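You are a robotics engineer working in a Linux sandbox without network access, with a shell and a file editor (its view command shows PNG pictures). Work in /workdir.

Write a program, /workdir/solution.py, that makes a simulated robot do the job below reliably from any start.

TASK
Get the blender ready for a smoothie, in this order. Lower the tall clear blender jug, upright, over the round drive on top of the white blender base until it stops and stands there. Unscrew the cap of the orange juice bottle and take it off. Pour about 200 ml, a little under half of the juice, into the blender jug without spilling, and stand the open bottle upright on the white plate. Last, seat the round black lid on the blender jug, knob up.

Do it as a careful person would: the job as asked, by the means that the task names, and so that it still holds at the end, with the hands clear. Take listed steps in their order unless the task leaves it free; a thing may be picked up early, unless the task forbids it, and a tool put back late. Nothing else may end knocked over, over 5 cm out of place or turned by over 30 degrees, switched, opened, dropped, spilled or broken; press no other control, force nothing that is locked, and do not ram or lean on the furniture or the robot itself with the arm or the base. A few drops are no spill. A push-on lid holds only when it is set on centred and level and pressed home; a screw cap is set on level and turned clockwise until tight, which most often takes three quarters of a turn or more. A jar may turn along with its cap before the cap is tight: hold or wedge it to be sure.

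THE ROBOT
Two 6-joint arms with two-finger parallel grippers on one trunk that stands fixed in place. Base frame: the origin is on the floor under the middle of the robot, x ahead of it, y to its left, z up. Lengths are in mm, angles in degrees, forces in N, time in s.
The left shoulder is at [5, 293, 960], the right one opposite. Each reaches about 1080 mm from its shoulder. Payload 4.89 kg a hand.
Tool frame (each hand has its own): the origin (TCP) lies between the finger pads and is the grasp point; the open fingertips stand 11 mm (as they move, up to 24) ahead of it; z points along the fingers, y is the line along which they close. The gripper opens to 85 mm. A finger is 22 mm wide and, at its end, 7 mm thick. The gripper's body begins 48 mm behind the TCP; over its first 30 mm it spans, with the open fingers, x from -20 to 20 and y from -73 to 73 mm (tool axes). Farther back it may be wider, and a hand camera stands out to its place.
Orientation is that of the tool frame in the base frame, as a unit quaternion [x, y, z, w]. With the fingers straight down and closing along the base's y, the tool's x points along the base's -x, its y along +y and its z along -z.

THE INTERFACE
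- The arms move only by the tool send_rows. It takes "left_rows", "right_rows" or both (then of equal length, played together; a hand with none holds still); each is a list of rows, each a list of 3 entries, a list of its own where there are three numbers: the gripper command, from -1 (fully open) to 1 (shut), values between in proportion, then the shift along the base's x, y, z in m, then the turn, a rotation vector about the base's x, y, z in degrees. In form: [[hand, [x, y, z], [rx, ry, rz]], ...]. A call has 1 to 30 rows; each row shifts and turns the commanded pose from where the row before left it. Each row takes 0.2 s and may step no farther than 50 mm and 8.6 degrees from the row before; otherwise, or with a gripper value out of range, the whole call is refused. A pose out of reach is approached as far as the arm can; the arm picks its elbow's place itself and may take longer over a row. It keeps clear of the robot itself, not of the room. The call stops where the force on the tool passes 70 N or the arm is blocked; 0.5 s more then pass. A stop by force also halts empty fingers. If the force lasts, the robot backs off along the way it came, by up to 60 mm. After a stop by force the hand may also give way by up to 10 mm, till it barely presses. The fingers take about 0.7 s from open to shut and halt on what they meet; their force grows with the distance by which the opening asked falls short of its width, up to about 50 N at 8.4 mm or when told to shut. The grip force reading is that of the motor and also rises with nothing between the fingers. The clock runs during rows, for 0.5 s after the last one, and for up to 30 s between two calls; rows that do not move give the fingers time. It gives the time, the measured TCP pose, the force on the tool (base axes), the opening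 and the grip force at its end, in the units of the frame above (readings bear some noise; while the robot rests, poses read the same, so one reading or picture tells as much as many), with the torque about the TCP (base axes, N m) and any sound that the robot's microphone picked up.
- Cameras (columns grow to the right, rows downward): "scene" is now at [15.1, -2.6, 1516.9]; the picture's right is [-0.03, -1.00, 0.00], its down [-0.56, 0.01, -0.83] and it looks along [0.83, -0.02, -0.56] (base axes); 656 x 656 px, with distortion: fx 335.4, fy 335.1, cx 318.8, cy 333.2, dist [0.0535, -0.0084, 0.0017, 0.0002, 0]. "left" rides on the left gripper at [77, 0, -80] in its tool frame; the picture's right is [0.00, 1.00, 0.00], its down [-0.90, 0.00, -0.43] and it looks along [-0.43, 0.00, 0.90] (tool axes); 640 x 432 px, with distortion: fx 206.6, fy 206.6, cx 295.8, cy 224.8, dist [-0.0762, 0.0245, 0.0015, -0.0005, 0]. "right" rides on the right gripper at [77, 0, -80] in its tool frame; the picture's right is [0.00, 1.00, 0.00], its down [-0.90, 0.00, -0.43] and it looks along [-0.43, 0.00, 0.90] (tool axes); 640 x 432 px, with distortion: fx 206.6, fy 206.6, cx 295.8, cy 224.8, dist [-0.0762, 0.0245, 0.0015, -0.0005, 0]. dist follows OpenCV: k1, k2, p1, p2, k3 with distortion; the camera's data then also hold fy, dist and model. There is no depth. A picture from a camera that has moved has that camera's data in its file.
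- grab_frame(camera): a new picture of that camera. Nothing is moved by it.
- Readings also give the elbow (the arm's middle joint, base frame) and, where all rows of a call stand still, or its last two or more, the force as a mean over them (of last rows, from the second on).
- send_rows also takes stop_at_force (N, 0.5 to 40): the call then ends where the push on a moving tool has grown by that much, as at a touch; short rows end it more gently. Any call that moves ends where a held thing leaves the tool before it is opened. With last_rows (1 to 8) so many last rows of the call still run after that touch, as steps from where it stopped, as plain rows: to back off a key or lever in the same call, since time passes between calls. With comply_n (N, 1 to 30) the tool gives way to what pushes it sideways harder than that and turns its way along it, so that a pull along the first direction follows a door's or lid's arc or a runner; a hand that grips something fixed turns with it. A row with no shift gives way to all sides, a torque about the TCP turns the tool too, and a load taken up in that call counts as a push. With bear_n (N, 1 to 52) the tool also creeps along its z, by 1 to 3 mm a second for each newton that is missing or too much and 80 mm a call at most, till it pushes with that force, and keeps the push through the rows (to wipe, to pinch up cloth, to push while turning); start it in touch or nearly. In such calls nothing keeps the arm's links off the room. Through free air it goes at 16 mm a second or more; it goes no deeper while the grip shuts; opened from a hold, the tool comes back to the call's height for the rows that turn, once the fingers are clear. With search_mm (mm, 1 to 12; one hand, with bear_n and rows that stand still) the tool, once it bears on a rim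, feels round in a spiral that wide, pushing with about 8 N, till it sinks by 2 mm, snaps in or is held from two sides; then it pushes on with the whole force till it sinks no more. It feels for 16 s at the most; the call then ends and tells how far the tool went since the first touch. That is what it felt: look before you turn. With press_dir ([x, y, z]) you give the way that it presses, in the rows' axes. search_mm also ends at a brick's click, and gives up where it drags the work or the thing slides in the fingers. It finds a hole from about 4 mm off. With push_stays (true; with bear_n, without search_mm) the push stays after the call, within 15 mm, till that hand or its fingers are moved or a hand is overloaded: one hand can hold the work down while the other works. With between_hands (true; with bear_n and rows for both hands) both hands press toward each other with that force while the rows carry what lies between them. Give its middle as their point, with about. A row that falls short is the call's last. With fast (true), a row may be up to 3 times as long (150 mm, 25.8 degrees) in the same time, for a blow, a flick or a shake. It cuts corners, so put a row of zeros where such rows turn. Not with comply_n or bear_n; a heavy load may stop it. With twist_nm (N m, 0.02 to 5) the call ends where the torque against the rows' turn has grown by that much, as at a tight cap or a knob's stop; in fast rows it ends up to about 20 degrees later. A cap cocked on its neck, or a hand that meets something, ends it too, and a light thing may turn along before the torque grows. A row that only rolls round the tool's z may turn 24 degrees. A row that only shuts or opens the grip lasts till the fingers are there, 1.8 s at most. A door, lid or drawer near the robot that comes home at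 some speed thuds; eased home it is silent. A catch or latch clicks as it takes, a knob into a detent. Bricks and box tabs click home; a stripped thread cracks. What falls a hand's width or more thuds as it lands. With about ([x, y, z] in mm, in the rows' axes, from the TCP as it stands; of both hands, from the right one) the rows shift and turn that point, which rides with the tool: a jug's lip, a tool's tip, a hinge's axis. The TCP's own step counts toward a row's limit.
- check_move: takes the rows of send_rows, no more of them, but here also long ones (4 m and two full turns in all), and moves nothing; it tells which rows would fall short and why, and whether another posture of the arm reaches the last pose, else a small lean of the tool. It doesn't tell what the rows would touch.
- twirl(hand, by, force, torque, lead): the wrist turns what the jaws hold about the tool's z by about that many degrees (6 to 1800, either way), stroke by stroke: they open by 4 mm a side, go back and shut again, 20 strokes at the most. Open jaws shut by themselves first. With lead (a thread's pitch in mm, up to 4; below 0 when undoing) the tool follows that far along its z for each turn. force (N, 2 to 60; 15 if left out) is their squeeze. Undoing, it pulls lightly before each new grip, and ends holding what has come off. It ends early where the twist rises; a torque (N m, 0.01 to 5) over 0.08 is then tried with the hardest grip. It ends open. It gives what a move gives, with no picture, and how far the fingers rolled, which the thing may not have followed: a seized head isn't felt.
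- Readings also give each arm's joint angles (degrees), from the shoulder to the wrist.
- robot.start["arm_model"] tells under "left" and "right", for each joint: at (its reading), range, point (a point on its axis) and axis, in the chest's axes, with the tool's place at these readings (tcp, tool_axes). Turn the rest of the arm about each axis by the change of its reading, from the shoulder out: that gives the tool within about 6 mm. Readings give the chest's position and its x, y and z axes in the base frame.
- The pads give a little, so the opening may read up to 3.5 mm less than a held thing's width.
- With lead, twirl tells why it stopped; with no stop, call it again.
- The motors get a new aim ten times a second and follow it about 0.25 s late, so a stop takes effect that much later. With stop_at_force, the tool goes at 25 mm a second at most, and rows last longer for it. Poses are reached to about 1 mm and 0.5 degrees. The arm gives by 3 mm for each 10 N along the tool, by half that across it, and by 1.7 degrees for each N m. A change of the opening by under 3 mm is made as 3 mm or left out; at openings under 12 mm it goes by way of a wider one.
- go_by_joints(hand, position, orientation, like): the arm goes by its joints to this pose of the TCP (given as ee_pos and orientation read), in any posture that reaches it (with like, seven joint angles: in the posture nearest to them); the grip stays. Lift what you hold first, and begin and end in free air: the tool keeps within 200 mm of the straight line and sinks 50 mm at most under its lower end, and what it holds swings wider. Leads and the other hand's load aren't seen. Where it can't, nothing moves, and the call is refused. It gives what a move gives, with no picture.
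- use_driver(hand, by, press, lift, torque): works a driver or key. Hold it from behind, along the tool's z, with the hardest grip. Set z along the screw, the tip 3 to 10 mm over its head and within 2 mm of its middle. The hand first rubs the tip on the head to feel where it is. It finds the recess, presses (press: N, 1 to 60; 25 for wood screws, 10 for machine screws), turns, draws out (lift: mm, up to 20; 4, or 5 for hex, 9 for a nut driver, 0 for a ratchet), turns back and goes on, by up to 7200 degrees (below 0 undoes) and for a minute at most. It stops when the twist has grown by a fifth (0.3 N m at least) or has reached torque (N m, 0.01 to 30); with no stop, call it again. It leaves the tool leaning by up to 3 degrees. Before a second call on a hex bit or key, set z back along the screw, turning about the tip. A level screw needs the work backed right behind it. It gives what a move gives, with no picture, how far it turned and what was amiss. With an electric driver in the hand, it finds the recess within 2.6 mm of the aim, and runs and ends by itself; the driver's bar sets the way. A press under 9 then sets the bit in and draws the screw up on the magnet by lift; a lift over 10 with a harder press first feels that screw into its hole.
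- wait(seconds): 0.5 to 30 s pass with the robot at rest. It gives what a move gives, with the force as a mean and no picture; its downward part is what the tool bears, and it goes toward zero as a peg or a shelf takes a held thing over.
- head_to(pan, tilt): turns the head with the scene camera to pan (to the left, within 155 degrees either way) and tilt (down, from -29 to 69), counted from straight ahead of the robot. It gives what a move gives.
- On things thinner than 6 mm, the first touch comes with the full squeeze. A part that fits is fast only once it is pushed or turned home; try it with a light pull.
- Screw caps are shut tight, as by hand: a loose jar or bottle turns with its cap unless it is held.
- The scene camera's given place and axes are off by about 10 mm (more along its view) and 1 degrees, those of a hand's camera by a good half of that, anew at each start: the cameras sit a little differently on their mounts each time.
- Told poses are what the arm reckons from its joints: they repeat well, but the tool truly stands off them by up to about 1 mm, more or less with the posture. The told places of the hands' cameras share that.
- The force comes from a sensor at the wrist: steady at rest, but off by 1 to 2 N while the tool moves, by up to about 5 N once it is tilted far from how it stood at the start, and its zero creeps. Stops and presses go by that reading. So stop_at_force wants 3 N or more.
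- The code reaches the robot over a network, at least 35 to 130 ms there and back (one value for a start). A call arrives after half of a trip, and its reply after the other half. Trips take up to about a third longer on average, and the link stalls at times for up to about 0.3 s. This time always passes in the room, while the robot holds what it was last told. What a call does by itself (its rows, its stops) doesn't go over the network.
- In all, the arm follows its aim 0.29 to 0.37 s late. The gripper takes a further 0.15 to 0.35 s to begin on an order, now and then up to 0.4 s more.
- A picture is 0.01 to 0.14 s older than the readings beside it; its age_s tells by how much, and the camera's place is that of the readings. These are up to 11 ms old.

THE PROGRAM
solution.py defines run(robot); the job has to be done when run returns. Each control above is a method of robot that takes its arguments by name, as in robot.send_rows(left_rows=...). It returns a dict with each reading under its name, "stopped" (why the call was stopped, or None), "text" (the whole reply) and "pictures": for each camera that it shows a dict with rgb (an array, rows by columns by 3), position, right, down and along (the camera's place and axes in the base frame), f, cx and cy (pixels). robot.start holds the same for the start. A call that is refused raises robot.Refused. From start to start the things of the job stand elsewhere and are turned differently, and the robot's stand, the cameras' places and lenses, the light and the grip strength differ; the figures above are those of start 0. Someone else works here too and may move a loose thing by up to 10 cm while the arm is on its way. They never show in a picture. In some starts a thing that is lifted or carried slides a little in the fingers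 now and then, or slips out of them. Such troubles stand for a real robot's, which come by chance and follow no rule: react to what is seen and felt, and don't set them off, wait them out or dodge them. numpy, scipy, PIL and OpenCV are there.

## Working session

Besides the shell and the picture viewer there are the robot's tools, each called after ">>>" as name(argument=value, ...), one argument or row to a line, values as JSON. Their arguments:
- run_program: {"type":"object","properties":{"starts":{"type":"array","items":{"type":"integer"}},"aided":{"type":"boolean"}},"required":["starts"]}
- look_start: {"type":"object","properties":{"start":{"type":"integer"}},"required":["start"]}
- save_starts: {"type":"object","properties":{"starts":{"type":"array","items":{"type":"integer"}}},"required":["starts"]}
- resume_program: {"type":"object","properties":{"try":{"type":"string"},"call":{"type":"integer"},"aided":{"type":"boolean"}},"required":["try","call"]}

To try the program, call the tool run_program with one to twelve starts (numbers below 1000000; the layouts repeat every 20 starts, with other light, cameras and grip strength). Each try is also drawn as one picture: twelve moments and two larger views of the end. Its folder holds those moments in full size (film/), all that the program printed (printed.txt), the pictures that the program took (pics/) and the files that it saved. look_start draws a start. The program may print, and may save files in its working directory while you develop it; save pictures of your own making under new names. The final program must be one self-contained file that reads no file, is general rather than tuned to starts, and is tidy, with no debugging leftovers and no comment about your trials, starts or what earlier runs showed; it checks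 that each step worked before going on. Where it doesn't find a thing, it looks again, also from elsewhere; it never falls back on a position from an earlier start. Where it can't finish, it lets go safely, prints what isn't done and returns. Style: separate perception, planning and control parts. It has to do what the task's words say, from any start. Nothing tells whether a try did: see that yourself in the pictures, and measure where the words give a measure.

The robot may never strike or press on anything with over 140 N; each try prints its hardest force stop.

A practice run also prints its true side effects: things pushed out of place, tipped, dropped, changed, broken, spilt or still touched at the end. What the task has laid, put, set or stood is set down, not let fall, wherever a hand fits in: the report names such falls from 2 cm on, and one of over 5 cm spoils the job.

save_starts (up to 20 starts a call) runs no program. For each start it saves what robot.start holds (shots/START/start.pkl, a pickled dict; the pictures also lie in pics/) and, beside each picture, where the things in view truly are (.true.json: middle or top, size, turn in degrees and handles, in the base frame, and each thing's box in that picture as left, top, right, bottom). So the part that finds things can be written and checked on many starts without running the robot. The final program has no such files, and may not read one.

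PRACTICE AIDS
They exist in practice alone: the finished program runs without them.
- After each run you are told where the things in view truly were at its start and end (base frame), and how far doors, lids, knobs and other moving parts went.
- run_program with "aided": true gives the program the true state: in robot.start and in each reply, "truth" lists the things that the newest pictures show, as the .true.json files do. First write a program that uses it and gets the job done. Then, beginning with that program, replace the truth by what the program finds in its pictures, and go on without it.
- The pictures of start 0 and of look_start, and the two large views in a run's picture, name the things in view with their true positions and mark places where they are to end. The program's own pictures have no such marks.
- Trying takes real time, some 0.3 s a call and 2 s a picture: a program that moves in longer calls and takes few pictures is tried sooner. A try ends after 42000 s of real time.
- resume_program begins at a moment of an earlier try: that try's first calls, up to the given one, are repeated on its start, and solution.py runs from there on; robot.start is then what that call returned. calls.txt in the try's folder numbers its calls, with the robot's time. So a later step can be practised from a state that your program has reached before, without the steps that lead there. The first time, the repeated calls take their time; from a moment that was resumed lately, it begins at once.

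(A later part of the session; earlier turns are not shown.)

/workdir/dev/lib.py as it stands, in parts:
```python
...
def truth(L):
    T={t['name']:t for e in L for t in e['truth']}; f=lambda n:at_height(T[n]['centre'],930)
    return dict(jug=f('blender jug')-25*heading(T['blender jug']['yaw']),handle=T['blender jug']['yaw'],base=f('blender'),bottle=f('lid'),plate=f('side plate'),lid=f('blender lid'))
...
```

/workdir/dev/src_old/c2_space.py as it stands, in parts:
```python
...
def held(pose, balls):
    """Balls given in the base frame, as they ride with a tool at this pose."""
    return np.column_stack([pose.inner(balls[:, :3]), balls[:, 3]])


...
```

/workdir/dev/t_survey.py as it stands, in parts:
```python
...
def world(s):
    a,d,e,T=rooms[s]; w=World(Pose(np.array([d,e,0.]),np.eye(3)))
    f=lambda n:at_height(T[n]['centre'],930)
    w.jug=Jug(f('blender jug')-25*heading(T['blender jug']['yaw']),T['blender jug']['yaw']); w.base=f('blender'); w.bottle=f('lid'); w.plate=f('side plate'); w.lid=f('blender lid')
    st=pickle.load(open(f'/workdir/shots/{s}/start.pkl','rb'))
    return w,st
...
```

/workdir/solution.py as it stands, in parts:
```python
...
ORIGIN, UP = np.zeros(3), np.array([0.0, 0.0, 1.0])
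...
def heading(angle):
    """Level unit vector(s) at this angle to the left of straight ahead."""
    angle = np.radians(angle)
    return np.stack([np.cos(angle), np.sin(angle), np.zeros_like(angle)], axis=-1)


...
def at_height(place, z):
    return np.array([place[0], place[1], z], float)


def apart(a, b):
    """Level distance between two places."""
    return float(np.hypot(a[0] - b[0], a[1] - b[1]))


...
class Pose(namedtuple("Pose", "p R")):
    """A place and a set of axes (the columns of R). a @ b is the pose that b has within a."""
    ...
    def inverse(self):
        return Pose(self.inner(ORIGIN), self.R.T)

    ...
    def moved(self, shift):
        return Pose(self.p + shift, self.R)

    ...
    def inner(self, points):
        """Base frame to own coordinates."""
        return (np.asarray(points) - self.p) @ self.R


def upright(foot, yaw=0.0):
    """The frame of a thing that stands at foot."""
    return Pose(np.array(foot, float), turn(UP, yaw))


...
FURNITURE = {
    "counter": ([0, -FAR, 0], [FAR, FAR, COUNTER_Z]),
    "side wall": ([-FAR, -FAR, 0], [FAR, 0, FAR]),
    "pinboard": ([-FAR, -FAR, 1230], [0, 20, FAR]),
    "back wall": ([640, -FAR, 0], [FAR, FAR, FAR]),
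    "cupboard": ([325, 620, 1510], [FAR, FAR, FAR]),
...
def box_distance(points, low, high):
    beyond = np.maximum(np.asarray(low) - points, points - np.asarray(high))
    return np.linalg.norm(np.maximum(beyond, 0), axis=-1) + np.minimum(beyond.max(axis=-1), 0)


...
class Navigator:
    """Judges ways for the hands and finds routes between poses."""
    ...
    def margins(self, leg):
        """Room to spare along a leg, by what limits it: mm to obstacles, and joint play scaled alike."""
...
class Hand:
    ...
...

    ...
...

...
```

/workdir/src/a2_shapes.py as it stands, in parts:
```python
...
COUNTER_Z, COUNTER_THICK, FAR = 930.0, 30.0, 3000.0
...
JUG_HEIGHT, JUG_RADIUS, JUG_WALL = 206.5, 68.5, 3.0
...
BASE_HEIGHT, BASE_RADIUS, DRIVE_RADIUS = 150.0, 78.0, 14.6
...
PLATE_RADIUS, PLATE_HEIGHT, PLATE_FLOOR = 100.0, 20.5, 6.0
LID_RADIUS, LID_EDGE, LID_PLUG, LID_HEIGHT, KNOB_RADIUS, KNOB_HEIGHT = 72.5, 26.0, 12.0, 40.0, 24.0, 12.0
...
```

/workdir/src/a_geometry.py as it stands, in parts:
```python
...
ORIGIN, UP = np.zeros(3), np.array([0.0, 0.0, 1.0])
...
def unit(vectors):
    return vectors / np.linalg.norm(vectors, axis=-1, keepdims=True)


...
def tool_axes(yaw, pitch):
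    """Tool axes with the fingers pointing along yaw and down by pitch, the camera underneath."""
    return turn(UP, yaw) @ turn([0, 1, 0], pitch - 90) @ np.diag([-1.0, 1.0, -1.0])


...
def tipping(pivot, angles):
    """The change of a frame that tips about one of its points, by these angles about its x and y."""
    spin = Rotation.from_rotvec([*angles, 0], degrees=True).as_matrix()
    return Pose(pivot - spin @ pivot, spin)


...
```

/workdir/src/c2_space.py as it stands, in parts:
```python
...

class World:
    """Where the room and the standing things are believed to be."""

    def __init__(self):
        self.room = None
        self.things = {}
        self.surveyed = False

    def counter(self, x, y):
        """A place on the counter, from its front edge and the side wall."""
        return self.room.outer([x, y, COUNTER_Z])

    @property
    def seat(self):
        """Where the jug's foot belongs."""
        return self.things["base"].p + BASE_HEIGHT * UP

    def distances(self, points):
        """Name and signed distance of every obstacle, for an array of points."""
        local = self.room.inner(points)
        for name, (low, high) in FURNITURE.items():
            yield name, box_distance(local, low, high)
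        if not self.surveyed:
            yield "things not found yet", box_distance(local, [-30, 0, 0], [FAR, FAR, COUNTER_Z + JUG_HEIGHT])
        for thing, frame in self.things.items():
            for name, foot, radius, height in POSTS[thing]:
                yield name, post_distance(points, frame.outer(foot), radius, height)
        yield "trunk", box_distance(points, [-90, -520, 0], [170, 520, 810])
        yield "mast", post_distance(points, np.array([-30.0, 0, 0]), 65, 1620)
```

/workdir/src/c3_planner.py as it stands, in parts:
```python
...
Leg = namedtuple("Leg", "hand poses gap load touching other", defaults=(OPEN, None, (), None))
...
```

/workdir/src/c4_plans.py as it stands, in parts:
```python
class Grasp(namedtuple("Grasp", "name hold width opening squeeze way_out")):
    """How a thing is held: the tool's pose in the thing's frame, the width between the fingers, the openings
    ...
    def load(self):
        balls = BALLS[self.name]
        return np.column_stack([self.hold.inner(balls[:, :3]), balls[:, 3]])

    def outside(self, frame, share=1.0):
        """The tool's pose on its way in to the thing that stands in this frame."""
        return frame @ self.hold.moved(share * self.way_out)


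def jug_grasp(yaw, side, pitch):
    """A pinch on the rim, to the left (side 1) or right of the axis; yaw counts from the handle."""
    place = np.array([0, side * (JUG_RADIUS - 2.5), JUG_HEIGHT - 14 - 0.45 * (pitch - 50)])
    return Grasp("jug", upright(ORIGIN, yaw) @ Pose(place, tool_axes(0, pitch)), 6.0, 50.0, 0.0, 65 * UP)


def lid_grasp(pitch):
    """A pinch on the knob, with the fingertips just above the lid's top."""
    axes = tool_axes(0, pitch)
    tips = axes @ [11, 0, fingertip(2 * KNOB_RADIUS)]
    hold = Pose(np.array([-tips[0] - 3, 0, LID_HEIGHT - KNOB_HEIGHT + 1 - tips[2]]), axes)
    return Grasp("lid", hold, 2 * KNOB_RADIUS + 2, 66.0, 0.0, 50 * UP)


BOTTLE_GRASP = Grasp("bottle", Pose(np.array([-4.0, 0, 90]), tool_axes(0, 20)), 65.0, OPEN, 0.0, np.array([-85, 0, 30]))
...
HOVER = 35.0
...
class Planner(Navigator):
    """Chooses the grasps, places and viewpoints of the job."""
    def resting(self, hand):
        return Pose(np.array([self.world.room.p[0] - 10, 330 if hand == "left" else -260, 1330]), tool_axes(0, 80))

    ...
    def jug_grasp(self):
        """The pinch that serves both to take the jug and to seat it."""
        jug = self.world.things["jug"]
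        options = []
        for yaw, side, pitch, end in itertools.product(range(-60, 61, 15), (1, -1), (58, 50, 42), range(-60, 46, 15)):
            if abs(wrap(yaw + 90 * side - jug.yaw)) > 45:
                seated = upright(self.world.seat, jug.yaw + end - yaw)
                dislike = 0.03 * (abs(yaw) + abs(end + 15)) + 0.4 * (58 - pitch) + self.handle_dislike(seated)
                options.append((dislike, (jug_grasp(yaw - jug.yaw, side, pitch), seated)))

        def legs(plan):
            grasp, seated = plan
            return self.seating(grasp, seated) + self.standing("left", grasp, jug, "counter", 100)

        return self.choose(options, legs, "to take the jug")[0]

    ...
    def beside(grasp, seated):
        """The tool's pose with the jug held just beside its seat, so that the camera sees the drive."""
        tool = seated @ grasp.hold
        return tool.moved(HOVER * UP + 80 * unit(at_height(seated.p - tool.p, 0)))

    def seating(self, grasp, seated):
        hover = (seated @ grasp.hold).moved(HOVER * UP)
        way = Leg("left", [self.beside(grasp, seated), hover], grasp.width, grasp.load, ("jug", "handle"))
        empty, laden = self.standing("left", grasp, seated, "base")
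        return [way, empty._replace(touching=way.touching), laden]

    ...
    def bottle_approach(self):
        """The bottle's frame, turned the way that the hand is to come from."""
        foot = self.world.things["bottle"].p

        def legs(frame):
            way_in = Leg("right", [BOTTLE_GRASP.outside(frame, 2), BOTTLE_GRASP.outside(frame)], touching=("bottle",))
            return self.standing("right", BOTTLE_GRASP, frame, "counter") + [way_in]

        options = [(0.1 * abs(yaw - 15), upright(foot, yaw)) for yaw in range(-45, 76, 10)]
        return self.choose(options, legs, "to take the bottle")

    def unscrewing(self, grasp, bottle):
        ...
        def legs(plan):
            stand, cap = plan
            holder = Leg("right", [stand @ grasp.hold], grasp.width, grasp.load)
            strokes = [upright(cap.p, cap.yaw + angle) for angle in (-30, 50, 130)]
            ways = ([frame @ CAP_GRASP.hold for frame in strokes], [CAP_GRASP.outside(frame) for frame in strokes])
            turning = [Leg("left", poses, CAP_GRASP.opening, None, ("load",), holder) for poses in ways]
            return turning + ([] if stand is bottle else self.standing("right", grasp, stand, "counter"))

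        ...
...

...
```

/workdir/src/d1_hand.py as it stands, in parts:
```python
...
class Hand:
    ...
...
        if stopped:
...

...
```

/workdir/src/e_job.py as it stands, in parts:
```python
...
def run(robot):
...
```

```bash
            crowding = max(200 - apart(spot, frame.p) for frame in [here, *self.world.things.values()])
            for yaw in (0, -30, 30):
                dislike = 0.2 * max(crowding, 0) + 0.01 * apart(spot, here.p) + 0.05 * abs(yaw)
                options.append((dislike, upright(spot, yaw - bearing(grasp.hold.R[:, 1]) + 90)))
        return self.choose(options, lambda frame: self.standing(hand, grasp, frame, "counter"),
                           f"to put the {grasp.name} down")

    def pouring(self, grasp):
        """The yaw to pour at, by how much to raise the lip, and the left hand's pose for watching the juice."""
        jug = self.world.things["jug"].p
        away = Leg("left", [self.resting("left")])

        def path(plan):
            poses = [pour_frame(jug, *plan, tilt) @ grasp.hold for tilt in (0, 22, 45, 60, 70, 80, 95)]
            return Leg("right", poses, grasp.width, grasp.load, other=away)

        options = [(0.05 * abs(yaw - 15) + 1.2 * rise, (yaw, rise)) for yaw in range(-25, 66, 10) for rise in (0, 8, 20)]
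        yaw, rise = self.choose(options, lambda plan: [path(plan)], "to pour")
        options = [(0.05 * abs(turned + 40) + 0.05 * distance + 0.5 * slope, viewpoint(jug + 50 * UP, distance, turned, slope))
                   for turned in range(-70, 1, 10) for distance in (240, 280, 330) for slope in (12, 20)]
        watch = self.choose(options, lambda pose: [Leg("left", [pose], other=path((yaw, rise)))], "to watch the jug")
        return yaw, rise, watch

    def plate_stand(self, grasp):
        """The frame in which to stand the held bottle on the plate."""
        foot = self.world.things["plate"].p + PLATE_FLOOR * UP

        def legs(frame):
            return self.standing("right", grasp, frame, "plate", 2 * HOVER)

        options = [(0.1 * abs(yaw + 10), upright(foot, yaw)) for yaw in range(-60, 51, 10)]
        return self.choose(options, lambda frame: [leg._replace(touching=leg.touching + ("counter",)) for leg in legs(frame)],
                           "to stand the bottle on the plate")

    def lid_frame(self, yaw):
        return upright(self.world.things["jug"].p + (JUG_HEIGHT - LID_PLUG) * UP, yaw)

    def lid_approach(self):
        """The grasp that serves both to take the lid and to seat it, and the lid's frame, turned to suit it."""
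        foot = self.world.things["lid"].p
        options = [(0.03 * (abs(yaw - 5) + abs(end + 15)) + 0.3 * (55 - pitch),
                    (lid_grasp(pitch), upright(foot, yaw), self.lid_frame(end)))
                   for yaw in range(-55, 66, 15) for end in range(-60, 31, 15) for pitch in (55, 47, 40)]

        def legs(plan):
            grasp, start, end = plan
            support = "counter" if foot[2] < COUNTER_Z + 50 else "jug"
            return self.standing("left", grasp, end, "jug") + self.standing("left", grasp, start, support)

        return self.choose(options, legs, "to take the lid")[:2]

    def lid_seat(self, grasp):
        """The frame in which to seat the held lid."""
        options = [(0.03 * abs(yaw + 15), self.lid_frame(yaw)) for yaw in range(-60, 31, 15)]
        return self.choose(options, lambda frame: self.standing("left", grasp, frame, "jug"), "to seat the lid")
EOF
cat > src/d1_hand.py <<'EOF'


# ======================================================================================
# Control
# ======================================================================================

class Link:
    """The robot and its latest readings."""

    def __init__(self, robot):
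        self.robot, self.readings = robot, robot.start

    def call(self, control, **arguments):
        """Work a control; tells why it stopped early, or None."""
        try:
            self.readings = getattr(self.robot, control)(**arguments)
        except self.robot.Refused as refusal:
            raise Trouble(f"{control} was refused: {refusal}") from None
        return self.readings["stopped"]

    def wait(self, seconds):
        self.call("wait", seconds=seconds)

    def picture(self, camera):
        self.wait(0.5)
        return self.robot.grab_frame(camera=camera)["pictures"][camera]


class Hand:
    """One arm with its gripper and camera. grasp tells what it holds; way_out is set while it is at a thing."""

    ROWS = 30

    def __init__(self, link, name):
        self.link, self.name = link, name
        self.asked = OPEN
        self.mount = np.zeros(6)
        self.grasp = self.way_out = None

    def reading(self, name):
        return self.link.readings[f"{self.name}_{name}"]

    @property
    def pose(self):
        return Pose(np.array(self.reading("ee_pos")), Rotation.from_quat(self.reading("orientation")).as_matrix())

    @property
    def gap(self):
        return self.reading("finger_gap")

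    @property
    def stance(self):
        return Leg(self.name, [self.pose], min(self.gap, OPEN), self.grasp and self.grasp.load)

    @property
    def carried(self):
        """The frame of the thing held."""
        return self.pose @ self.grasp.hold.inverse

    def feels(self, grasp):
        """Whether the fingers stand as far apart as they do on this thing."""
        slack = min(0.6 * (grasp.width - grasp.squeeze), 10)
        return grasp.width - slack < self.gap < grasp.width + 8

    def look(self):
        return View(self.link.picture(self.name), self.mount)

    def weigh(self, count, seconds=1.0):
        """The downward pull on the tool, as a mean of several readings."""
        pulls = []
        for _ in range(count):
            self.link.wait(seconds)
            pulls.append(-self.reading("mean force")[2])
        return float(np.mean(pulls))

    def row(self, start=upright(ORIGIN), end=upright(ORIGIN)):
        spin = Rotation.from_matrix(end.R @ start.R.T).as_rotvec(degrees=True)
        return [1 - 2 * self.asked / OPEN, ((end.p - start.p) / 1000).tolist(), spin.tolist()]

    def send(self, rows, **options):
        stopped = self.link.call("send_rows", **{f"{self.name}_rows": rows}, **options)
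        if self.grasp and not self.feels(self.grasp):
            raise Trouble(f"the {self.grasp.name} slipped out of the {self.name} hand")
        return stopped

    def glide(self, poses, speed, twist, **options):
        """Pass through the poses at so many mm and degrees a row, easing in and out; tells why it stopped early."""
        way = [self.pose]
        for pose in poses:
            way += between(way[-1], pose, speed / 3, twist / 3)
        while len(way) > 1:
            count = min(len(way) - 1, 3 * (self.ROWS - 2))
            marks = sorted({0, 1, *range(3, count - 1, 3), count - 1, count})
            stopped = self.send([self.row(way[a], way[b]) for a, b in zip(marks, marks[1:])], **options)
            if stopped:
                return stopped
            way = way[count:]
        return None

    def move(self, *poses, speed=None, twist=None, **options):
        """Go through the poses, more gently with a thing in the hand; a stop on the way is trouble."""
        usual = (24, 4.5) if self.grasp else (45, 8)
        stopped = self.glide(poses, speed or usual[0], twist or usual[1], **options)
        if stopped:
            raise Trouble(f"the {self.name} hand was stopped ({stopped})")

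    def shift(self, shift, speed=12):
        self.move(self.pose.moved(shift), speed=speed)

    def creep(self, pose):
        """Go the last stretch to a thing, which ends at a light touch."""
        self.move(pose, speed=5, twist=2, stop_at_force=5)

    def touch_down(self, depth, force):
        """Lower until the push has grown by force twice at the same height."""
        floor = at_height(self.pose.p, self.pose.p[2] - depth)
        for _ in range(6):
            before = self.pose
            if not self.glide([Pose(floor, before.R)], 1.5, 1, stop_at_force=force):
                break
            if before.p[2] - self.pose.p[2] < 2:
                return
        raise Trouble(f"the {self.name} hand met nothing firm on its way down")

    def press(self, force):
        """Push straight down with this force, then ease off till the hand barely presses."""
        self.send([self.row()] * 12, bear_n=force, press_dir=[0, 0, -1])
        self.shift(0.45 * force * UP, speed=2)

    def grip(self, gap):
        self.asked = gap
        self.send([self.row()] * 3)

    def twirl(self, angle, force, lead):
        self.link.call("twirl", hand=self.name, by=angle, force=force, lead=lead, torque=2)
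EOF
cat > src/d2_skills.py <<'EOF'


class Skills:
    """Going, looking, taking and putting down: perception and plans put to work with the hands."""

    def __init__(self, robot):
        self.link = Link(robot)
        self.hands = {name: Hand(self.link, name) for name in ("left", "right")}
        self.left, self.right = self.hands.values()
        self.world = World()
        self.planner = Planner(robot.start, self.world, lambda name: self.hands[name].stance)

    def go(self, hand, goal):
        if not hand.grasp and hand.asked != OPEN:
            hand.grip(OPEN)
        for pose in self.planner.route(hand.name, goal):
            hand.move(pose)

    def rest(self, hand):
        self.go(hand, self.planner.resting(hand.name))

    def views(self, hand, poses):
        """A view from each of the poses that the hand can get to."""
        for pose in poses:
            try:
                self.planner.route(hand.name, pose)
            except Trouble:
                continue
            self.go(hand, pose)
            yield hand.look()

    def views_of(self, name, foot, yaws):
        sought = SOUGHT[name]
        poses = self.planner.viewpoints(sought.hand, foot + sought.aim * UP, sought.distance, sought.slope, yaws)
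        return self.views(self.hands[sought.hand], poses)

    def see_room(self):
        for pan, tilt in ((0, 34), (-15, 40), (10, 28)):
            self.link.call("head_to", pan=pan, tilt=tilt)
            self.world.room = find_room(View(self.link.picture("scene")))
            if self.world.room:
                return
        raise Trouble("the counter is not to be seen")

    def calibrate(self, hand):
        """Learn how a hand's camera sits; failing that, its told place has to serve."""
        for view in self.views(hand, self.planner.backdrops(hand.name)):
            mount = find_mount(view.picture, hand.pose)
            if mount is not None:
                hand.mount = mount
                return

    def find(self, name):
        """Find a thing where it was last seen or in its part of the counter, as two views agree on it."""
        sought = SOUGHT[name]
        middle = self.world.counter(*sought.middle)
        searches = [(middle + [0, aside, 0], middle, sought.reach) for aside in (0, 150, -150)]
        if name in self.world.things:
            searches.insert(0, (*2 * [self.world.things[name].p], 130))
        for target, centre, reach in searches:
            for view in self.views_of(name, target, (0, -25)):
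                foot, fit = locate(sought.match, [view], centre, reach)
                if fit < sought.clear:
                    continue
                more = self.views_of(name, foot, (-45, 45, -20, 20, 0, -75, 75))
                views = [view, *itertools.islice(more, 1)]
                foot, fit = locate(sought.match, views, foot, 12)
                if fit >= sought.clear:
                    self.world.things[name] = upright(foot, self.find_handle(views, more, foot) if name == "jug" else 0)
                    return
        raise Trouble(f"the {name} is not to be found")

    @staticmethod
    def find_handle(views, more, foot):
        angle = None
        for view in more:
            views.append(view)
            angle, lead = find_handle(views, foot)
            if lead > 1.3:
                break
        return find_handle(views, foot)[0] if angle is None else angle

    def confirm(self, hand, name, match=None, clear=None, tolerance=12):
        """Look at a thing from where the hand is and take its place from that; it must not have gone elsewhere."""
        sought, frame = SOUGHT[name], self.world.things[name]
        foot, fit = locate(match or sought.match, [hand.look()], frame.p, 120)
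        if fit < (clear or sought.clear):
            raise Trouble(f"the {name} is not where it was")
        self.world.things[name] = Pose(foot, frame.R)
        if apart(foot, frame.p) > tolerance:
            raise Trouble(f"the {name} has been moved by {apart(foot, frame.p):.0f} mm")
        return self.world.things[name]

    def reach_in(self, hand, grasp, frame, share=0.0):
        """Go from outside a thing toward where it is gripped, up to this share of the way out."""
        hand.way_out = (frame.R @ grasp.way_out, grasp.opening)
        hand.creep(grasp.outside(frame, share))

    def close_on(self, hand, grasp, frame):
        """Grip a thing; the fingers centre it between them."""
        hand.grip(grasp.squeeze)
        if not hand.feels(grasp):
            raise Trouble(f"the fingers did not close on the {grasp.name} (opening {hand.gap:.0f} mm)")
        hold = frame.inverse @ hand.pose
        across = grasp.hold.R[:, 1]
        hold = hold.moved(across * (across @ (grasp.hold.p - hold.p)))
        hand.grasp = grasp._replace(hold=hold, width=hand.gap)
        self.world.things.pop(grasp.name, None)

    def lift(self, hand, height=HOVER):
        hand.shift(height * UP, speed=6)

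    def set_down(self, hand, frame, force=5):
        """Lower the held thing from above this frame until it stands."""
        hand.move((frame @ hand.grasp.hold).moved(HOVER * UP), speed=10)
        hand.touch_down(HOVER + 15, force)

    def let_go(self, hand, height):
        """Open and draw back from the held thing, which stands with its foot at this height."""
        grasp, frame = hand.grasp, hand.carried
        self.world.things[grasp.name] = upright(at_height(frame.p, height), frame.yaw)
        hand.grasp, hand.way_out = None, (turn(UP, frame.yaw) @ grasp.way_out, grasp.opening)
        self.draw_back(hand)

    @staticmethod
    def draw_back(hand):
        (shift, opening), hand.way_out = hand.way_out, None
        hand.grip(opening)
        hand.shift(shift, speed=9)

    def put_away(self, hand):
        """Leave what a hand holds on a free part of the counter."""
        frame = self.planner.free_spot(hand.name, hand.grasp)
        self.go(hand, (frame @ hand.grasp.hold).moved(HOVER * UP))
        self.set_down(hand, frame)
        self.let_go(hand, COUNTER_Z)

    def recover(self):
        """After trouble: note what has left the hands, and draw the empty ones back."""
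        self.link.wait(1)
        for hand in self.hands.values():
            if hand.grasp and not hand.feels(hand.grasp):
                self.let_go(hand, COUNTER_Z)
            elif hand.way_out and not hand.grasp:
                self.draw_back(hand)
EOF
cat > src/e_job.py <<'EOF'


# ======================================================================================
# The job
# ======================================================================================

class Job(Skills):
    """The steps of the job. Each can be begun again after trouble, from whatever the hands then hold."""

    TRIES = 5
    PORTION, PORTION_TOLERANCE, ML_PER_DEGREE = 200.0, 20.0, 17.0
    SAFE_TILT, LAST_TILT = 62.0, 95.0

    def steps(self):
        return [("find the things", self.survey),
                ("stand the jug on the blender base", self.seat_jug),
                ("take the cap off the bottle", self.open_bottle),
                ("pour 200 ml of juice into the jug", self.pour),
                ("stand the bottle on the plate", self.stand_bottle),
                ("seat the lid on the jug", self.seat_lid)]

    def attempt(self, step):
        for tries_left in reversed(range(self.TRIES)):
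            try:
                return step()
            except Trouble as trouble:
                if not tries_left:
                    raise
                print(f"Trying again: {trouble}.")
                self.recover()

    def survey(self):
        self.see_room()
        for hand, names in ((self.right, ("bottle", "plate")), (self.left, ("lid", "base"))):
            self.calibrate(hand)
            for name in names:
                self.find(name)
            self.rest(hand)

    def seat_jug(self):
        left = self.left
        if not left.grasp:
            self.take_jug()
        seated = self.planner.jug_seat(left.grasp)
        left.look()
        self.go(left, self.planner.beside(left.grasp, seated))
        self.confirm(left, "base")
        self.set_down(left, upright(self.world.seat, seated.yaw), force=7)
        left.look()
        self.let_go(left, self.world.seat[2])
        jug = self.confirm(left, "jug")
        if apart(jug.p, self.world.seat) > 8:
            raise Trouble("the jug does not stand centred on the drive")

    def take_jug(self):
        left = self.left
        self.find("jug")
        self.world.surveyed = True
        grasp = self.planner.jug_grasp()
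        self.go(left, grasp.outside(self.world.things["jug"]))
        jug = self.confirm(left, "jug")
        left.grip(grasp.opening)
        left.move(grasp.outside(jug, 0.7), speed=10)
        self.reach_in(left, grasp, jug)
        self.close_on(left, grasp, self.confirm(left, "jug", hub_match))
        self.lift(left)
        along = unit(at_height(grasp.hold.R[:, 2], 0))
        sag = -3 * np.sign(np.cross(along, grasp.hold.p)[2]) * along[:2]
        left.grasp = left.grasp._replace(hold=tipping(left.grasp.hold.p, sag) @ left.grasp.hold)

    def take_bottle(self):
        right = self.right
        self.find("bottle")
        frame = self.planner.bottle_approach()
        self.world.things["bottle"] = frame
        self.go(right, BOTTLE_GRASP.outside(frame, 2))
        right.move(BOTTLE_GRASP.outside(self.confirm(right, "bottle"), 1.1), speed=15)
        for share in (0.6, 0.0):
            self.reach_in(right, BOTTLE_GRASP, self.confirm(right, "bottle"), share)
        self.close_on(right, BOTTLE_GRASP, self.confirm(right, "bottle"))

    def open_bottle(self):
        left, right = self.left, self.right
        if not left.grasp:
            self.rest(left)
            if not right.grasp:
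                self.take_bottle()
            self.unscrew_cap()
        self.put_away(left)

    def unscrew_cap(self):
        left, right = self.left, self.right
        bottle = right.carried
        stand, cap = self.planner.unscrewing(right.grasp, bottle)
        if stand is not bottle:
            self.lift(right)
            self.go(right, (stand @ right.grasp.hold).moved(HOVER * UP))
            self.set_down(right, stand)
        self.go(left, CAP_GRASP.outside(cap))
        foot, fit = locate(cap_match, [left.look()], cap.p, 15)
        if fit < 0.35:
            raise Trouble("the cap is not to be seen on the bottle")
        cap = Pose(foot, cap.R)
        left.grip(CAP_GRASP.opening)
        left.move(CAP_GRASP.outside(cap, 0.5), speed=10)
        self.reach_in(left, CAP_GRASP, cap)
        left.twirl(-480, force=30, lead=-3)
        self.close_on(left, CAP_GRASP, left.pose @ CAP_GRASP.hold.inverse)
        if left.glide([left.pose.moved(25 * UP)], 2, 1, stop_at_force=6):
            self.drop_grasp(left)
            raise Trouble("the cap is still on its thread")
        self.lift(left)
        left.look()

    def pour(self):
        left, right = self.left, self.right
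        if not right.grasp:
            self.rest(left)
            self.take_bottle()
        yaw, rise, watch = self.planner.pouring(right.grasp)
        self.go(left, watch)
        if right.carried.p[2] < COUNTER_Z + 20:
            self.lift(right)
        right.look()
        jug = self.world.things["jug"].p

        def tilting(start, end):
            tilts = np.linspace(start, end, int(abs(end - start) // 5) + 2)
            return [pour_frame(jug, yaw, rise, tilt) @ right.grasp.hold for tilt in tilts[1:]]

        self.go(right, *tilting(0, 0))
        right.look()
        self.confirm(left, "jug", collar_match)
        self.world.things["jug"] = Pose(jug, self.world.things["jug"].R)
        before = juice_volume(left.look(), jug) or 0.0
        upright_weight = right.weigh(4)
        tilt = self.SAFE_TILT
        right.move(*tilting(0, tilt), speed=15, twist=3)
        try:
            full, poured = right.weigh(4), before
            while poured < self.PORTION - 12 and tilt < self.LAST_TILT:
                step = float(np.clip(0.5 * (self.PORTION - poured) / self.ML_PER_DEGREE, 0.5, 2.0))
                right.move(*tilting(tilt, tilt + step), speed=6, twist=1)
                tilt += step
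                self.link.wait(2)
                weighed = before + (full - right.weigh(2)) / JUICE_WEIGHT
                seen = juice_volume(left.look(), jug)
                poured = weighed if seen is None else (seen + weighed) / 2
                print(f"tilt {tilt:.1f} weighed {weighed:.0f} seen {seen}")
        finally:
            if right.feels(right.grasp):
                right.move(*tilting(tilt, self.SAFE_TILT), speed=12, twist=3)
                print(f"tilted weighed {before + (full - right.weigh(4)) / JUICE_WEIGHT:.0f}")
                right.move(*tilting(self.SAFE_TILT, 0), speed=15, twist=3)
        weighed = before + (upright_weight - right.weigh(4)) / JUICE_WEIGHT
        seen = juice_volume(left.look(), jug)
        print(f"The jug holds about {seen} ml by its level and {weighed:.0f} ml by weight.")

    def stand_bottle(self):
        right = self.right
        if not right.grasp:
            self.take_bottle()
            self.lift(right)
        stand = self.planner.plate_stand(right.grasp)
        self.go(right, (stand @ right.grasp.hold).moved(2 * HOVER * UP))
        plate = self.confirm(right, "plate", clear=0.2)
        self.set_down(right, upright(plate.p + PLATE_FLOOR * UP, stand.yaw))
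        right.look()
        self.let_go(right, COUNTER_Z + PLATE_FLOOR)
        bottle = self.confirm(right, "bottle")
        if apart(bottle.p, plate.p) > 25:
            raise Trouble("the bottle does not stand in the middle of the plate")
        self.rest(right)

    def seat_lid(self):
        left = self.left
        if not left.grasp:
            self.take_lid()
        left.look()
        seated = self.planner.lid_seat(left.grasp)
        self.go(left, (seated @ left.grasp.hold).moved(HOVER * UP))
        left.look()
        self.set_down(left, seated)
        left.press(20)
        left.look()
        self.let_go(left, seated.p[2])
        left.look()
        self.rest(left)

    def take_lid(self):
        left = self.left
        self.find("lid")
        grasp, self.world.things["lid"] = self.planner.lid_approach()
        self.go(left, grasp.outside(self.world.things["lid"], 1.5))
        lid = self.confirm(left, "lid")
        left.grip(grasp.opening)
        left.move(grasp.outside(lid, 0.5), speed=10)
        self.reach_in(left, grasp, self.confirm(left, "lid"))
        self.close_on(left, grasp, self.confirm(left, "lid"))
        self.lift(left)

    def give_up(self):
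        """Put down what the hands hold and draw them back, as far as that can be done safely."""
        for hand in self.hands.values():
            try:
                self.recover()
                if hand.grasp:
                    self.lift(hand)
                    self.put_away(hand)
                if self.world.room:
                    self.rest(hand)
            except Trouble as trouble:
                print(f"The {hand.name} hand stays where it is: {trouble}.")


def run(robot):
    job = Job(robot)
    steps = job.steps()
    for number, (_, step) in enumerate(steps):
        try:
            job.attempt(step)
        except Trouble as trouble:
            print(f"Giving up: {trouble}. Not done: {'; '.join(what for what, _ in steps[number:])}.")
            job.give_up()
            return
    print("The blender is ready.")
EOF
cat > dev/build.sh <<'EOF'
#!/bin/sh
cd /workdir/src; cat a_geometry.py a2_shapes.py b1_view.py b2_things.py c1_arm.py c2_space.py c3_planner.py c4_plans.py d1_hand.py d2_skills.py e_job.py > ../solution.py
[ -n "$1" ] && cat /workdir/dev/$1 >> ../solution.py
python3 -m py_compile ../solution.py
EOF
chmod +x dev/build.sh; dev/build.sh; python3 -c "
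import solution as s
for p in (55,47,40): print(s.lid_grasp(p).hold.p)"
```

```text
[-6.08219389  0.         52.57974381]
[-9.33386425  0.         51.92130888]
[-12.08005745   0.          50.97855304]
```

```bash
cd /workdir; sed -i 's/-tips\[0\] - 3, 0,/-tips[0] - 1.5, 0,/' src/c4_plans.py; python3 - <<'EOF'
p='/workdir/src/e_job.py'; s=open(p).read()
s=s.replace("            self.drop_grasp(left)\n","            left.grasp = None\n")
open(p,'w').write(s)
EOF
dev/build.sh; cat > dev/mock.py <<'EOF'
"""Planner/logic test without rendering: perception is replaced by the truth."""
import sys,pickle,time,numpy as np,builtins
sys.path.insert(0,'/workdir')
import solution as s
from solution import Pose,upright,UP,Rotation
np.set_printoptions(precision=0,suppress=True,linewidth=170)
D=pickle.load(open('/workdir/dev/layouts.pkl','rb'))
class Fake:
    class Refused(Exception): pass
    def __init__(f,n,T):
        st=pickle.load(open(f'/workdir/shots/{n}/start.pkl','rb')); f.T=T
        f.pose={h:Pose(np.array(st[h+'_ee_pos']),Rotation.from_quat(st[h+'_orientation']).as_matrix()) for h in('left','right')}
        f.th=dict(jug=upright(T['jug'],T['handle']),base=upright(T['base']),bottle=upright(T['bottle']),plate=upright(T['plate']),lid=upright(T['lid']),cap=upright(T['bottle']+185*UP))
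        f.gap={'left':85.,'right':85.}; f.held={'left':None,'right':None}; f.calls=f.pics=f.rows=0; f.poured=0; f.capped=True
        f.start=dict(st); f.start.update(f.read())
    def read(f,stopped=None):
        r={'stopped':stopped}; f.calls+=1
        for h,p in f.pose.items():
            r[h+'_ee_pos']=p.p.tolist(); r[h+'_orientation']=Rotation.from_matrix(p.R).as_quat().tolist(); r[h+'_finger_gap']=f.gap[h]; r[h+'_mean force']=[0,0,f.poured*.0102]
        return r
    def wait(f,seconds): return f.read()
    def head_to(f,**k): return f.read()
    def twirl(f,**k): f.capped=False; return f.read()
    def grab_frame(f,camera):
        f.pics+=1; return {'pictures':{camera:dict(right=[1,0,0],down=[0,1,0],along=[0,0,1],position=[0,0,0])}}
    def support(f,n):
        p=f.th[n].p
        if n=='jug' and s.apart(p,f.th['base'].p)<60: return 1080
        if n=='lid' and s.apart(p,f.th['jug'].p)<30: return f.th['jug'].p[2]+194
        if n=='bottle' and s.apart(p,f.th['plate'].p)<60: return 936
        return 930
    def send_rows(f,left_rows=None,right_rows=None,stop_at_force=None,**k):
        h='left' if left_rows else 'right'; rows=left_rows or right_rows; assert 0<len(rows)<=30
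        for g,d,r in rows:
            f.rows+=1
            assert np.linalg.norm(d)<=.05 and np.linalg.norm(r)<=8.6 and -1<=g<=1,(g,d,r)
            p=f.pose[h]; old=p; p=f.pose[h]=Pose(p.p+1000*np.array(d),Rotation.from_rotvec(r,degrees=True).as_matrix()@p.R); ask=(1-g)*42.5
            if not f.held[h]:
                f.gap[h]=ask
                for n,w,ok in(('jug',6.5,lambda q:abs(np.hypot(*q[:2])-66)<5 and 180<q[2]<200),('cap',39.5,lambda q:np.linalg.norm(q-23*UP)<6),('bottle',64,lambda q:np.linalg.norm(q-90*UP)<12),('lid',50,lambda q:np.linalg.norm(q-52*UP)<15)):
                    if ask<w and ok(f.th[n].inner(p.p)): f.held[h]=(n,p.inverse@f.th[n]); f.gap[h]=w
            elif ask>f.gap[h]: f.held[h]=None; f.gap[h]=ask
            else:
                n,rel=f.held[h]; f.th[n]=p@rel
                if n=='bottle':
                    f.poured=max(f.poured,17*(f.th[n].lean-74))
                    if f.capped: f.th['cap']=f.th[n].moved(185*UP)
                if stop_at_force and d[2]<0 and f.th[n].p[2]<f.support(n):
                    f.pose[h]=old; f.th[n]=old@rel; return f.read('force')
        return f.read()
def test(n,T,verbose=False):
    f=Fake(n,T); out=[]
    by={s.drive_match:'base',s.jug_match:'jug',s.hub_match:'jug',s.collar_match:'jug',s.lid_match:'lid',s.bottle_match:'bottle',s.plate_match:'plate',s.cap_match:'cap'}
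    def locate(match,views,centre,reach,rise=0):
        p=f.th[by[match]].p; ok=(np.abs(p-centre)[:2]<=np.broadcast_to(reach,2)+1).all() and abs(p[2]-centre[2])<8+rise
        return (s.at_height(p,p[2] if rise else centre[2]),.9) if ok else (centre,0.)
    s.locate=locate; s.find_room=lambda v:upright(T['room']); s.find_mount=lambda *a:np.zeros(6); s.find_handle=lambda *a:(f.th['jug'].yaw,3); s.juice_volume=lambda *a:f.poured
    s.locate_held=lambda match,view,frame,*a,**k:(frame,.9)
    s.print=lambda *a:out.append(' '.join(map(str,a)))
    ch=[]
    def choose(self,options,legs,what,orig=ORIG):
        r=orig(self,options,legs,what); m=min((v,k) for l in legs(r) for k,v in self.margins(l).items()); d=[o[0] for o in options if o[1] is r][0]
        if m[0]<15 or d>9 or verbose: ch.append(f'{what[3:]}:{m[1]} {m[0]:.0f}/d{d:.0f}')
        return r
    s.Navigator.choose=choose
    t=time.time(); s.run(f)
    print(n,f'{time.time()-t:.0f}s calls {f.calls} pics {f.pics} rows {f.rows}',ch,[o for o in out if o[:4] in('Tryi','Givi','The ') and 'holds' not in o and 'ready' not in o][-3:],flush=True)
ORIG=s.Navigator.choose
if __name__=='__main__':
    a=sys.argv[1:]
    if a and a[0]=='rand':
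        rng=np.random.default_rng(int(a[1])); R=dict(jug=72,base=95,bottle=37,plate=100,lid=75)
        for n in D:
            T=dict(D[n]); k=rng.choice(['jug','bottle','plate','lid','base'])
            for i in range(500):
                p=D[n][k]+rng.uniform(50,100)*s.heading(rng.uniform(0,360)); loc=p-T['room']
                if loc[0]>R[k]*.8 and loc[1]>R[k] and all(s.apart(p,T[o])>R[k]+R[o]+10 for o in R if o!=k) and all(s.box_distance(loc+20*UP,*b)>R[k]+5 for nm,b in s.FURNITURE.items() if nm!='counter'): T[k]=p; break
            T['handle']=rng.uniform(-180,180); print(k,T[k][:2],end=' '); test(n,T)
    else:
        for n in ([int(x) for x in a] or D): test(n,D[n],bool(a))
EOF
cd dev; timeout 550 python3 mock.py 1
```

```text
1 9s calls 67 pics 24 rows 262 ['take the jug:handle 34/d1', 'seat the jug:base 34/d0'] ['Trying again: there is no clear way to take the jug.', 'Trying again: there is no clear way to take the jug.', 'Giving up: there is no clear way to take the jug. Not done: stand the jug on the blender base; take the cap off the bottle; pour 200 ml of juice into the jug; stand the bottle on the plate; seat the lid on the jug.']
```

```bash
cd /workdir; python3 - <<'EOF'
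p='/workdir/src/c4_plans.py'; s=open(p).read()
s=s.replace('''    @staticmethod
    def standing(hand, grasp, frame, support, rise=HOVER):
        """The legs of taking a thing from, or of setting it on, its support: the empty and the laden way."""
        tool = frame @ grasp.hold
        near = (grasp.name, support)
''','''    @staticmethod
    def standing(hand, grasp, frame, rise=HOVER):
        """The legs of taking a thing from this frame, or of setting it there: the empty and the laden way."""
        tool = frame @ grasp.hold
        near = (grasp.name, "counter", support(frame.p))
''')
s=s.replace('grasp, jug, "counter", 100)','grasp, jug, 100 if support(jug.p) == "counter" else HOVER)').replace('grasp, seated, "base")','grasp, seated)').replace('frame, "counter")','frame)').replace('stand, "counter")','stand)').replace('frame, "jug")','frame)')
s=s.replace('''
        def legs(frame):
            return self.standing("right", grasp, frame, "plate", 2 * HOVER)

        options = [(0.1 * abs(yaw + 10), upright(foot, yaw)) for yaw in range(-60, 51, 10)]
        return self.choose(options, lambda frame: [leg._replace(touching=leg.touching + ("counter",)) for leg in legs(frame)],
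                           "to stand the bottle on the plate")
''','''        options = [(0.1 * abs(yaw + 10), upright(foot, yaw)) for yaw in range(-60, 51, 10)]
        return self.choose(options, lambda frame: self.standing("right", grasp, frame, 2 * HOVER),
                           "to stand the bottle on the plate")
''')
s=s.replace('''            support = "counter" if foot[2] < COUNTER_Z + 50 else "jug"
            return self.standing("left", grasp, end, "jug") + self.standing("left", grasp, start, support)''','''            return self.standing("left", grasp, end) + self.standing("left", grasp, start)''')
open(p,'w').write(s)
p='/workdir/src/c2_space.py'; s=open(p).read()
s=s.replace('''class World:''','''def support(foot):
    """What a thing stands on that has its foot at this height."""
    tops = {"counter": 0, "plate": PLATE_FLOOR, "base": BASE_HEIGHT, "jug": BASE_HEIGHT + JUG_HEIGHT - LID_PLUG}
    return min(tops, key=lambda name: abs(COUNTER_Z + tops[name] - foot[2]))


class World:''')
open(p,'w').write(s)
p='/workdir/dev/mock.py'; s=open(p).read()
s=s.replace("                n,rel=f.held[h]; f.th[n]=p@rel\n","""                n,rel=f.held[h][:2]
                if n=='jug' and len(f.held[h])==2 and d[2]>0:
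                    hold=rel.inverse; al=s.unit(s.at_height(hold.R[:,2],0)); rel=(s.tipping(hold.p,-3*np.sign(np.cross(al,hold.p)[2])*al[:2])@hold).inverse; f.held[h]=(n,rel,1)
                f.th[n]=p@rel
""").replace("f.held[h]=None; f.gap[h]=ask","n=f.held[h][0]; f.th[n]=upright(s.at_height(f.th[n].p,f.support(n)),f.th[n].yaw); f.held[h]=None; f.gap[h]=ask").replace("not in o][-3:]","not in o][:2]").replace("[o for o in out if","[o[:90] for o in out if")
open(p,'w').write(s)
EOF
dev/build.sh; cd dev; timeout 550 python3 mock.py 1 16
```

```text
1 2s calls 216 pics 58 rows 829 ['take the jug:handle 34/d1', 'seat the jug:base 34/d0', 'take the bottle:joints 44/d0', 'unscrew the cap:other arm 22/d0', 'put the cap down:sandwich press 37/d2', 'pour:jug 13/d0', 'watch the jug:jug 55/d18', 'stand the bottle on the plate:joints 32/d1', 'take the lid:beaker 2/d3', 'seat the lid:cupboard 47/d0'] []
16 5s calls 67 pics 26 rows 279 [] ['Trying again: there is no clear way to take the jug.', 'Trying again: there is no clear way to take the jug.']
```

```bash
cd /workdir/dev; cat > t_plan.py <<'EOF'
from mock import *
def planner(n):
    T=D[n]; st=pickle.load(open(f'/workdir/shots/{n}/start.pkl','rb')); w=s.World(); w.room=upright(T['room']); w.surveyed=True
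    w.things={k:upright(T[k],T['handle'] if k=='jug' else 0) for k in('jug','base','bottle','plate','lid')}
    P=s.Planner(st,w,lambda h:s.Leg(h,[P.resting(h)])); return P,w
def worst(P,legs): return [min((round(v),k) for k,v in P.margins(l).items()) for l in legs]
if __name__=='__main__':
    P,w=planner(16); print(P.arms['left'].hand,P.arms['left'].crank)
    for pitch in (50,42,35):
      for side in (1,-1):
        for end in (-60,-30,0,30):
            g=s.jug_grasp(end-90,side,pitch); print(pitch,side,end,worst(P,P.seating(g,upright(w.seat,90))))
    P,w=planner(1)
    for yaw in range(-55,66,15): print(yaw,worst(P,P.standing('left',s.lid_grasp(55),upright(w.things['lid'].p,yaw))))
EOF
python3 t_plan.py
```

```text
242.07351999999986 99.93936999999995
50 1 -60 [(-3000, 'reach'), (-3000, 'reach'), (-3000, 'reach')]
50 1 -30 [(-48, 'cupboard'), (-3000, 'reach'), (-48, 'cupboard')]
50 1 0 [(-26, 'cupboard'), (-44, 'cupboard'), (-26, 'cupboard')]
50 1 30 [(-3000, 'reach'), (-31, 'cupboard'), (-17, 'cupboard')]
50 -1 -60 [(-3000, 'reach'), (-55, 'cupboard'), (-45, 'cupboard')]
50 -1 -30 [(-46, 'cupboard'), (-31, 'cupboard'), (-17, 'cupboard')]
50 -1 0 [(-3000, 'reach'), (-3000, 'reach'), (-3000, 'reach')]
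50 -1 30 [(-3000, 'reach'), (-3000, 'reach'), (-3000, 'reach')]
42 1 -60 [(-3000, 'reach'), (-3000, 'reach'), (-3000, 'reach')]
42 1 -30 [(-26, 'cupboard'), (-49, 'cupboard'), (-26, 'cupboard')]
42 1 0 [(5, 'cupboard'), (-15, 'cupboard'), (5, 'cupboard')]
42 1 30 [(-3000, 'reach'), (-6, 'cupboard'), (12, 'cupboard')]
42 -1 -60 [(-26, 'cupboard'), (-39, 'cupboard'), (-21, 'cupboard')]
42 -1 -30 [(-15, 'cupboard'), (-6, 'cupboard'), (12, 'cupboard')]
42 -1 0 [(5, 'cupboard'), (-8, 'cupboard'), (9, 'cupboard')]
42 -1 30 [(-3000, 'reach'), (-3000, 'reach'), (-3000, 'reach')]
35 1 -60 [(-12, 'joints'), (-3000, 'reach'), (-12, 'joints')]
35 1 -30 [(-1, 'cupboard'), (-27, 'cupboard'), (-1, 'cupboard')]
35 1 0 [(32, 'cupboard'), (10, 'cupboard'), (32, 'cupboard')]
35 1 30 [(-22, 'joints'), (16, 'cupboard'), (37, 'cupboard')]
35 -1 -60 [(-3, 'cupboard'), (-18, 'cupboard'), (3, 'cupboard')]
35 -1 -30 [(13, 'cupboard'), (16, 'cupboard'), (37, 'cupboard')]
35 -1 0 [(32, 'cupboard'), (14, 'cupboard'), (35, 'cupboard')]
35 -1 30 [(-3000, 'reach'), (-3000, 'reach'), (-3000, 'reach')]
-55 [(-8, 'beaker'), (-5, 'beaker')]
-40 [(-10, 'beaker'), (-7, 'beaker')]
-25 [(-7, 'beaker'), (-4, 'beaker')]
-10 [(0, 'beaker'), (2, 'beaker')]
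5 [(13, 'beaker'), (2, 'beaker')]
20 [(24, 'beaker'), (2, 'beaker')]
35 [(35, 'beaker'), (2, 'beaker')]
50 [(41, 'beaker'), (2, 'beaker')]
65 [(49, 'beaker'), (2, 'beaker')]
```

```bash
cd /workdir; python3 - <<'EOF'
p='/workdir/src/c4_plans.py'; s=open(p).read()
s=s.replace('''    return Grasp("jug", upright(ORIGIN, yaw) @ Pose(place, tool_axes(0, pitch)), 6.0, 50.0, 0.0, 65 * UP)''','''    hold = upright(ORIGIN, yaw) @ Pose(place, tool_axes(0, pitch))
    return Grasp("jug", hold, 6.0, 50.0, 0.0, -72 * hold.R[:, 2])''')
s=s.replace("(58, 50, 42), range","(58, 50, 42, 35), range")
s=s.replace('''    def standing(hand, grasp, frame, rise=HOVER):
        """The legs of taking a thing from this frame, or of setting it there: the empty and the laden way."""
        tool = frame @ grasp.hold
        near = (grasp.name, "counter", support(frame.p))
        return [Leg(hand, [grasp.outside(frame), tool], grasp.opening, None, near),
                Leg(hand, [tool, tool.moved(rise * UP)], grasp.width, grasp.load, near + ("handle",))]
''','''    def taking(hand, grasp, frame, reach=1.0, rise=HOVER):
        """The legs of taking a thing that stands in this frame: the way in and the way up."""
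        tool = frame @ grasp.hold
        near = (grasp.name, "counter", support(frame.p))
        return [Leg(hand, [grasp.outside(frame, reach), tool], grasp.opening, None, near),
                Leg(hand, [tool, tool.moved(rise * UP)], grasp.width, None, near)]

    def setting(self, hand, grasp, frame, rise=HOVER):
        """The legs of setting a thing down in this frame: the way out and the way down."""
        way_out, way_down = self.taking(hand, grasp, frame, rise=rise)
        return [way_out, way_down._replace(load=grasp.load)]
''')
s=s.replace('self.standing("left", grasp, jug, 100 if support(jug.p) == "counter" else HOVER)','self.taking("left", grasp, jug, 1.2)')
s=s.replace('''        way = Leg("left", [self.beside(grasp, seated), hover], grasp.width, grasp.load, ("jug", "handle"))
        empty, laden = self.standing("left", grasp, seated)
        return [way, empty._replace(touching=way.touching), laden]''','''        legs = [Leg("left", [self.beside(grasp, seated), hover], grasp.width, grasp.load),
                *self.setting("left", grasp, seated)]
        return [leg._replace(touching=(*leg.touching, "jug", "handle")) for leg in legs]''')
s=s.replace('''
        def legs(frame):
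            way_in = Leg("right", [BOTTLE_GRASP.outside(frame, 2), BOTTLE_GRASP.outside(frame)], touching=("bottle",))
            return self.standing("right", BOTTLE_GRASP, frame) + [way_in]

        options = [(0.1 * abs(yaw - 15), upright(foot, yaw)) for yaw in range(-45, 76, 10)]
        return self.choose(options, legs, "to take the bottle")''','''        options = [(0.1 * abs(yaw - 15), upright(foot, yaw)) for yaw in range(-45, 76, 10)]
        return self.choose(options, lambda frame: self.taking("right", BOTTLE_GRASP, frame, 2), "to take the bottle")''')
s=s.replace('self.standing("left", grasp, end) + self.standing("left", grasp, start)','self.setting("left", grasp, end) + self.taking("left", grasp, start, 1.5)')
s=s.replace('self.standing(','self.setting(')
open(p,'w').write(s)
p='/workdir/src/e_job.py'; s=open(p).read()
s=s.replace('''grasp.outside(self.world.things["jug"]))''','''grasp.outside(self.world.things["jug"], 1.2))''').replace("left.move(grasp.outside(jug, 0.7), speed=10)","left.move(grasp.outside(jug, 0.8), speed=10)")
open(p,'w').write(s)
EOF
dev/build.sh; cd dev; timeout 550 python3 mock.py | sed "s/'watch the jug:[a-z ]* [0-9]*\/d1[0-9]',\? \?//"
```

```text
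0 2s calls 216 pics 58 rows 841 ['pour:jug 13/d0', 'take the lid:cupboard 5/d4', 'seat the lid:cupboard 5/d0'] []
1 2s calls 216 pics 58 rows 830 ['pour:jug 13/d0', 'take the lid:handle 7/d3', 'seat the lid:handle 7/d0'] []
2 2s calls 217 pics 58 rows 835 ['pour:jug 13/d0', 'take the lid:handle 5/d3', 'seat the lid:handle 5/d0'] []
3 2s calls 217 pics 58 rows 840 ['pour:jug 13/d0', 'watch the jug:handle 49/d20', 'take the lid:handle 7/d5', 'seat the lid:handle 7/d0'] []
4 1s calls 216 pics 58 rows 848 ['pour:jug 13/d0', 'take the lid:cupboard 5/d4', 'seat the lid:cupboard 5/d0'] []
5 2s calls 217 pics 58 rows 826 ['pour:jug 13/d0', 'take the lid:handle 7/d0', 'seat the lid:handle 7/d0'] []
6 1s calls 217 pics 58 rows 830 ['pour:jug 13/d0', 'take the lid:handle 7/d2', 'seat the lid:handle 7/d0'] []
7 3s calls 223 pics 58 rows 915 ['unscrew the cap:joints 22/d17', 'pour:jug 13/d0', 'take the lid:cupboard 5/d4', 'seat the lid:cupboard 5/d0'] []
8 2s calls 218 pics 58 rows 843 ['pour:jug 13/d0', 'take the lid:handle 7/d0', 'seat the lid:handle 7/d0'] []
9 4s calls 219 pics 58 rows 852 ['pour:jug 13/d0', 'take the lid:handle 7/d2', 'seat the lid:handle 7/d0'] []
11 2s calls 215 pics 58 rows 822 ['pour:jug 13/d0', 'take the lid:handle 7/d3', 'seat the lid:handle 7/d0'] []
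12 2s calls 228 pics 58 rows 865 ['unscrew the cap:other arm 22/d16', 'pour:jug 13/d0', 'take the lid:joints 5/d0', 'seat the lid:joints 5/d0'] ['Trying again: there is no clear way for the left hand.', 'Trying again: the lid is not to be found.']
13 7s calls 218 pics 58 rows 849 ['pour:jug 13/d0', 'take the lid:handle 7/d0', 'seat the lid:handle 7/d0'] []
14 2s calls 216 pics 58 rows 830 ['pour:jug 13/d0', 'take the lid:handle 7/d2', 'seat the lid:handle 7/d0'] []
15 2s calls 216 pics 58 rows 827 ['pour:jug 13/d0', 'take the lid:handle 7/d3', 'seat the lid:handle 7/d0'] []
16 6s calls 223 pics 59 rows 818 ['take the jug:cupboard 25/d9', 'pour:jug 13/d0', ] ['Trying again: there is no clear way to take the lid.', 'Trying again: there is no clear way to take the lid.']
17 2s calls 217 pics 58 rows 833 ['pour:jug 13/d0', 'take the lid:handle 7/d5', 'seat the lid:handle 7/d0'] []
18 3s calls 220 pics 58 rows 847 ['pour:jug 13/d0', 'take the lid:handle 7/d0', 'seat the lid:handle 7/d0'] []
19 2s calls 216 pics 58 rows 829 ['pour:jug 13/d0', 'take the lid:handle 7/d5', 'seat the lid:handle 7/d1'] []
```

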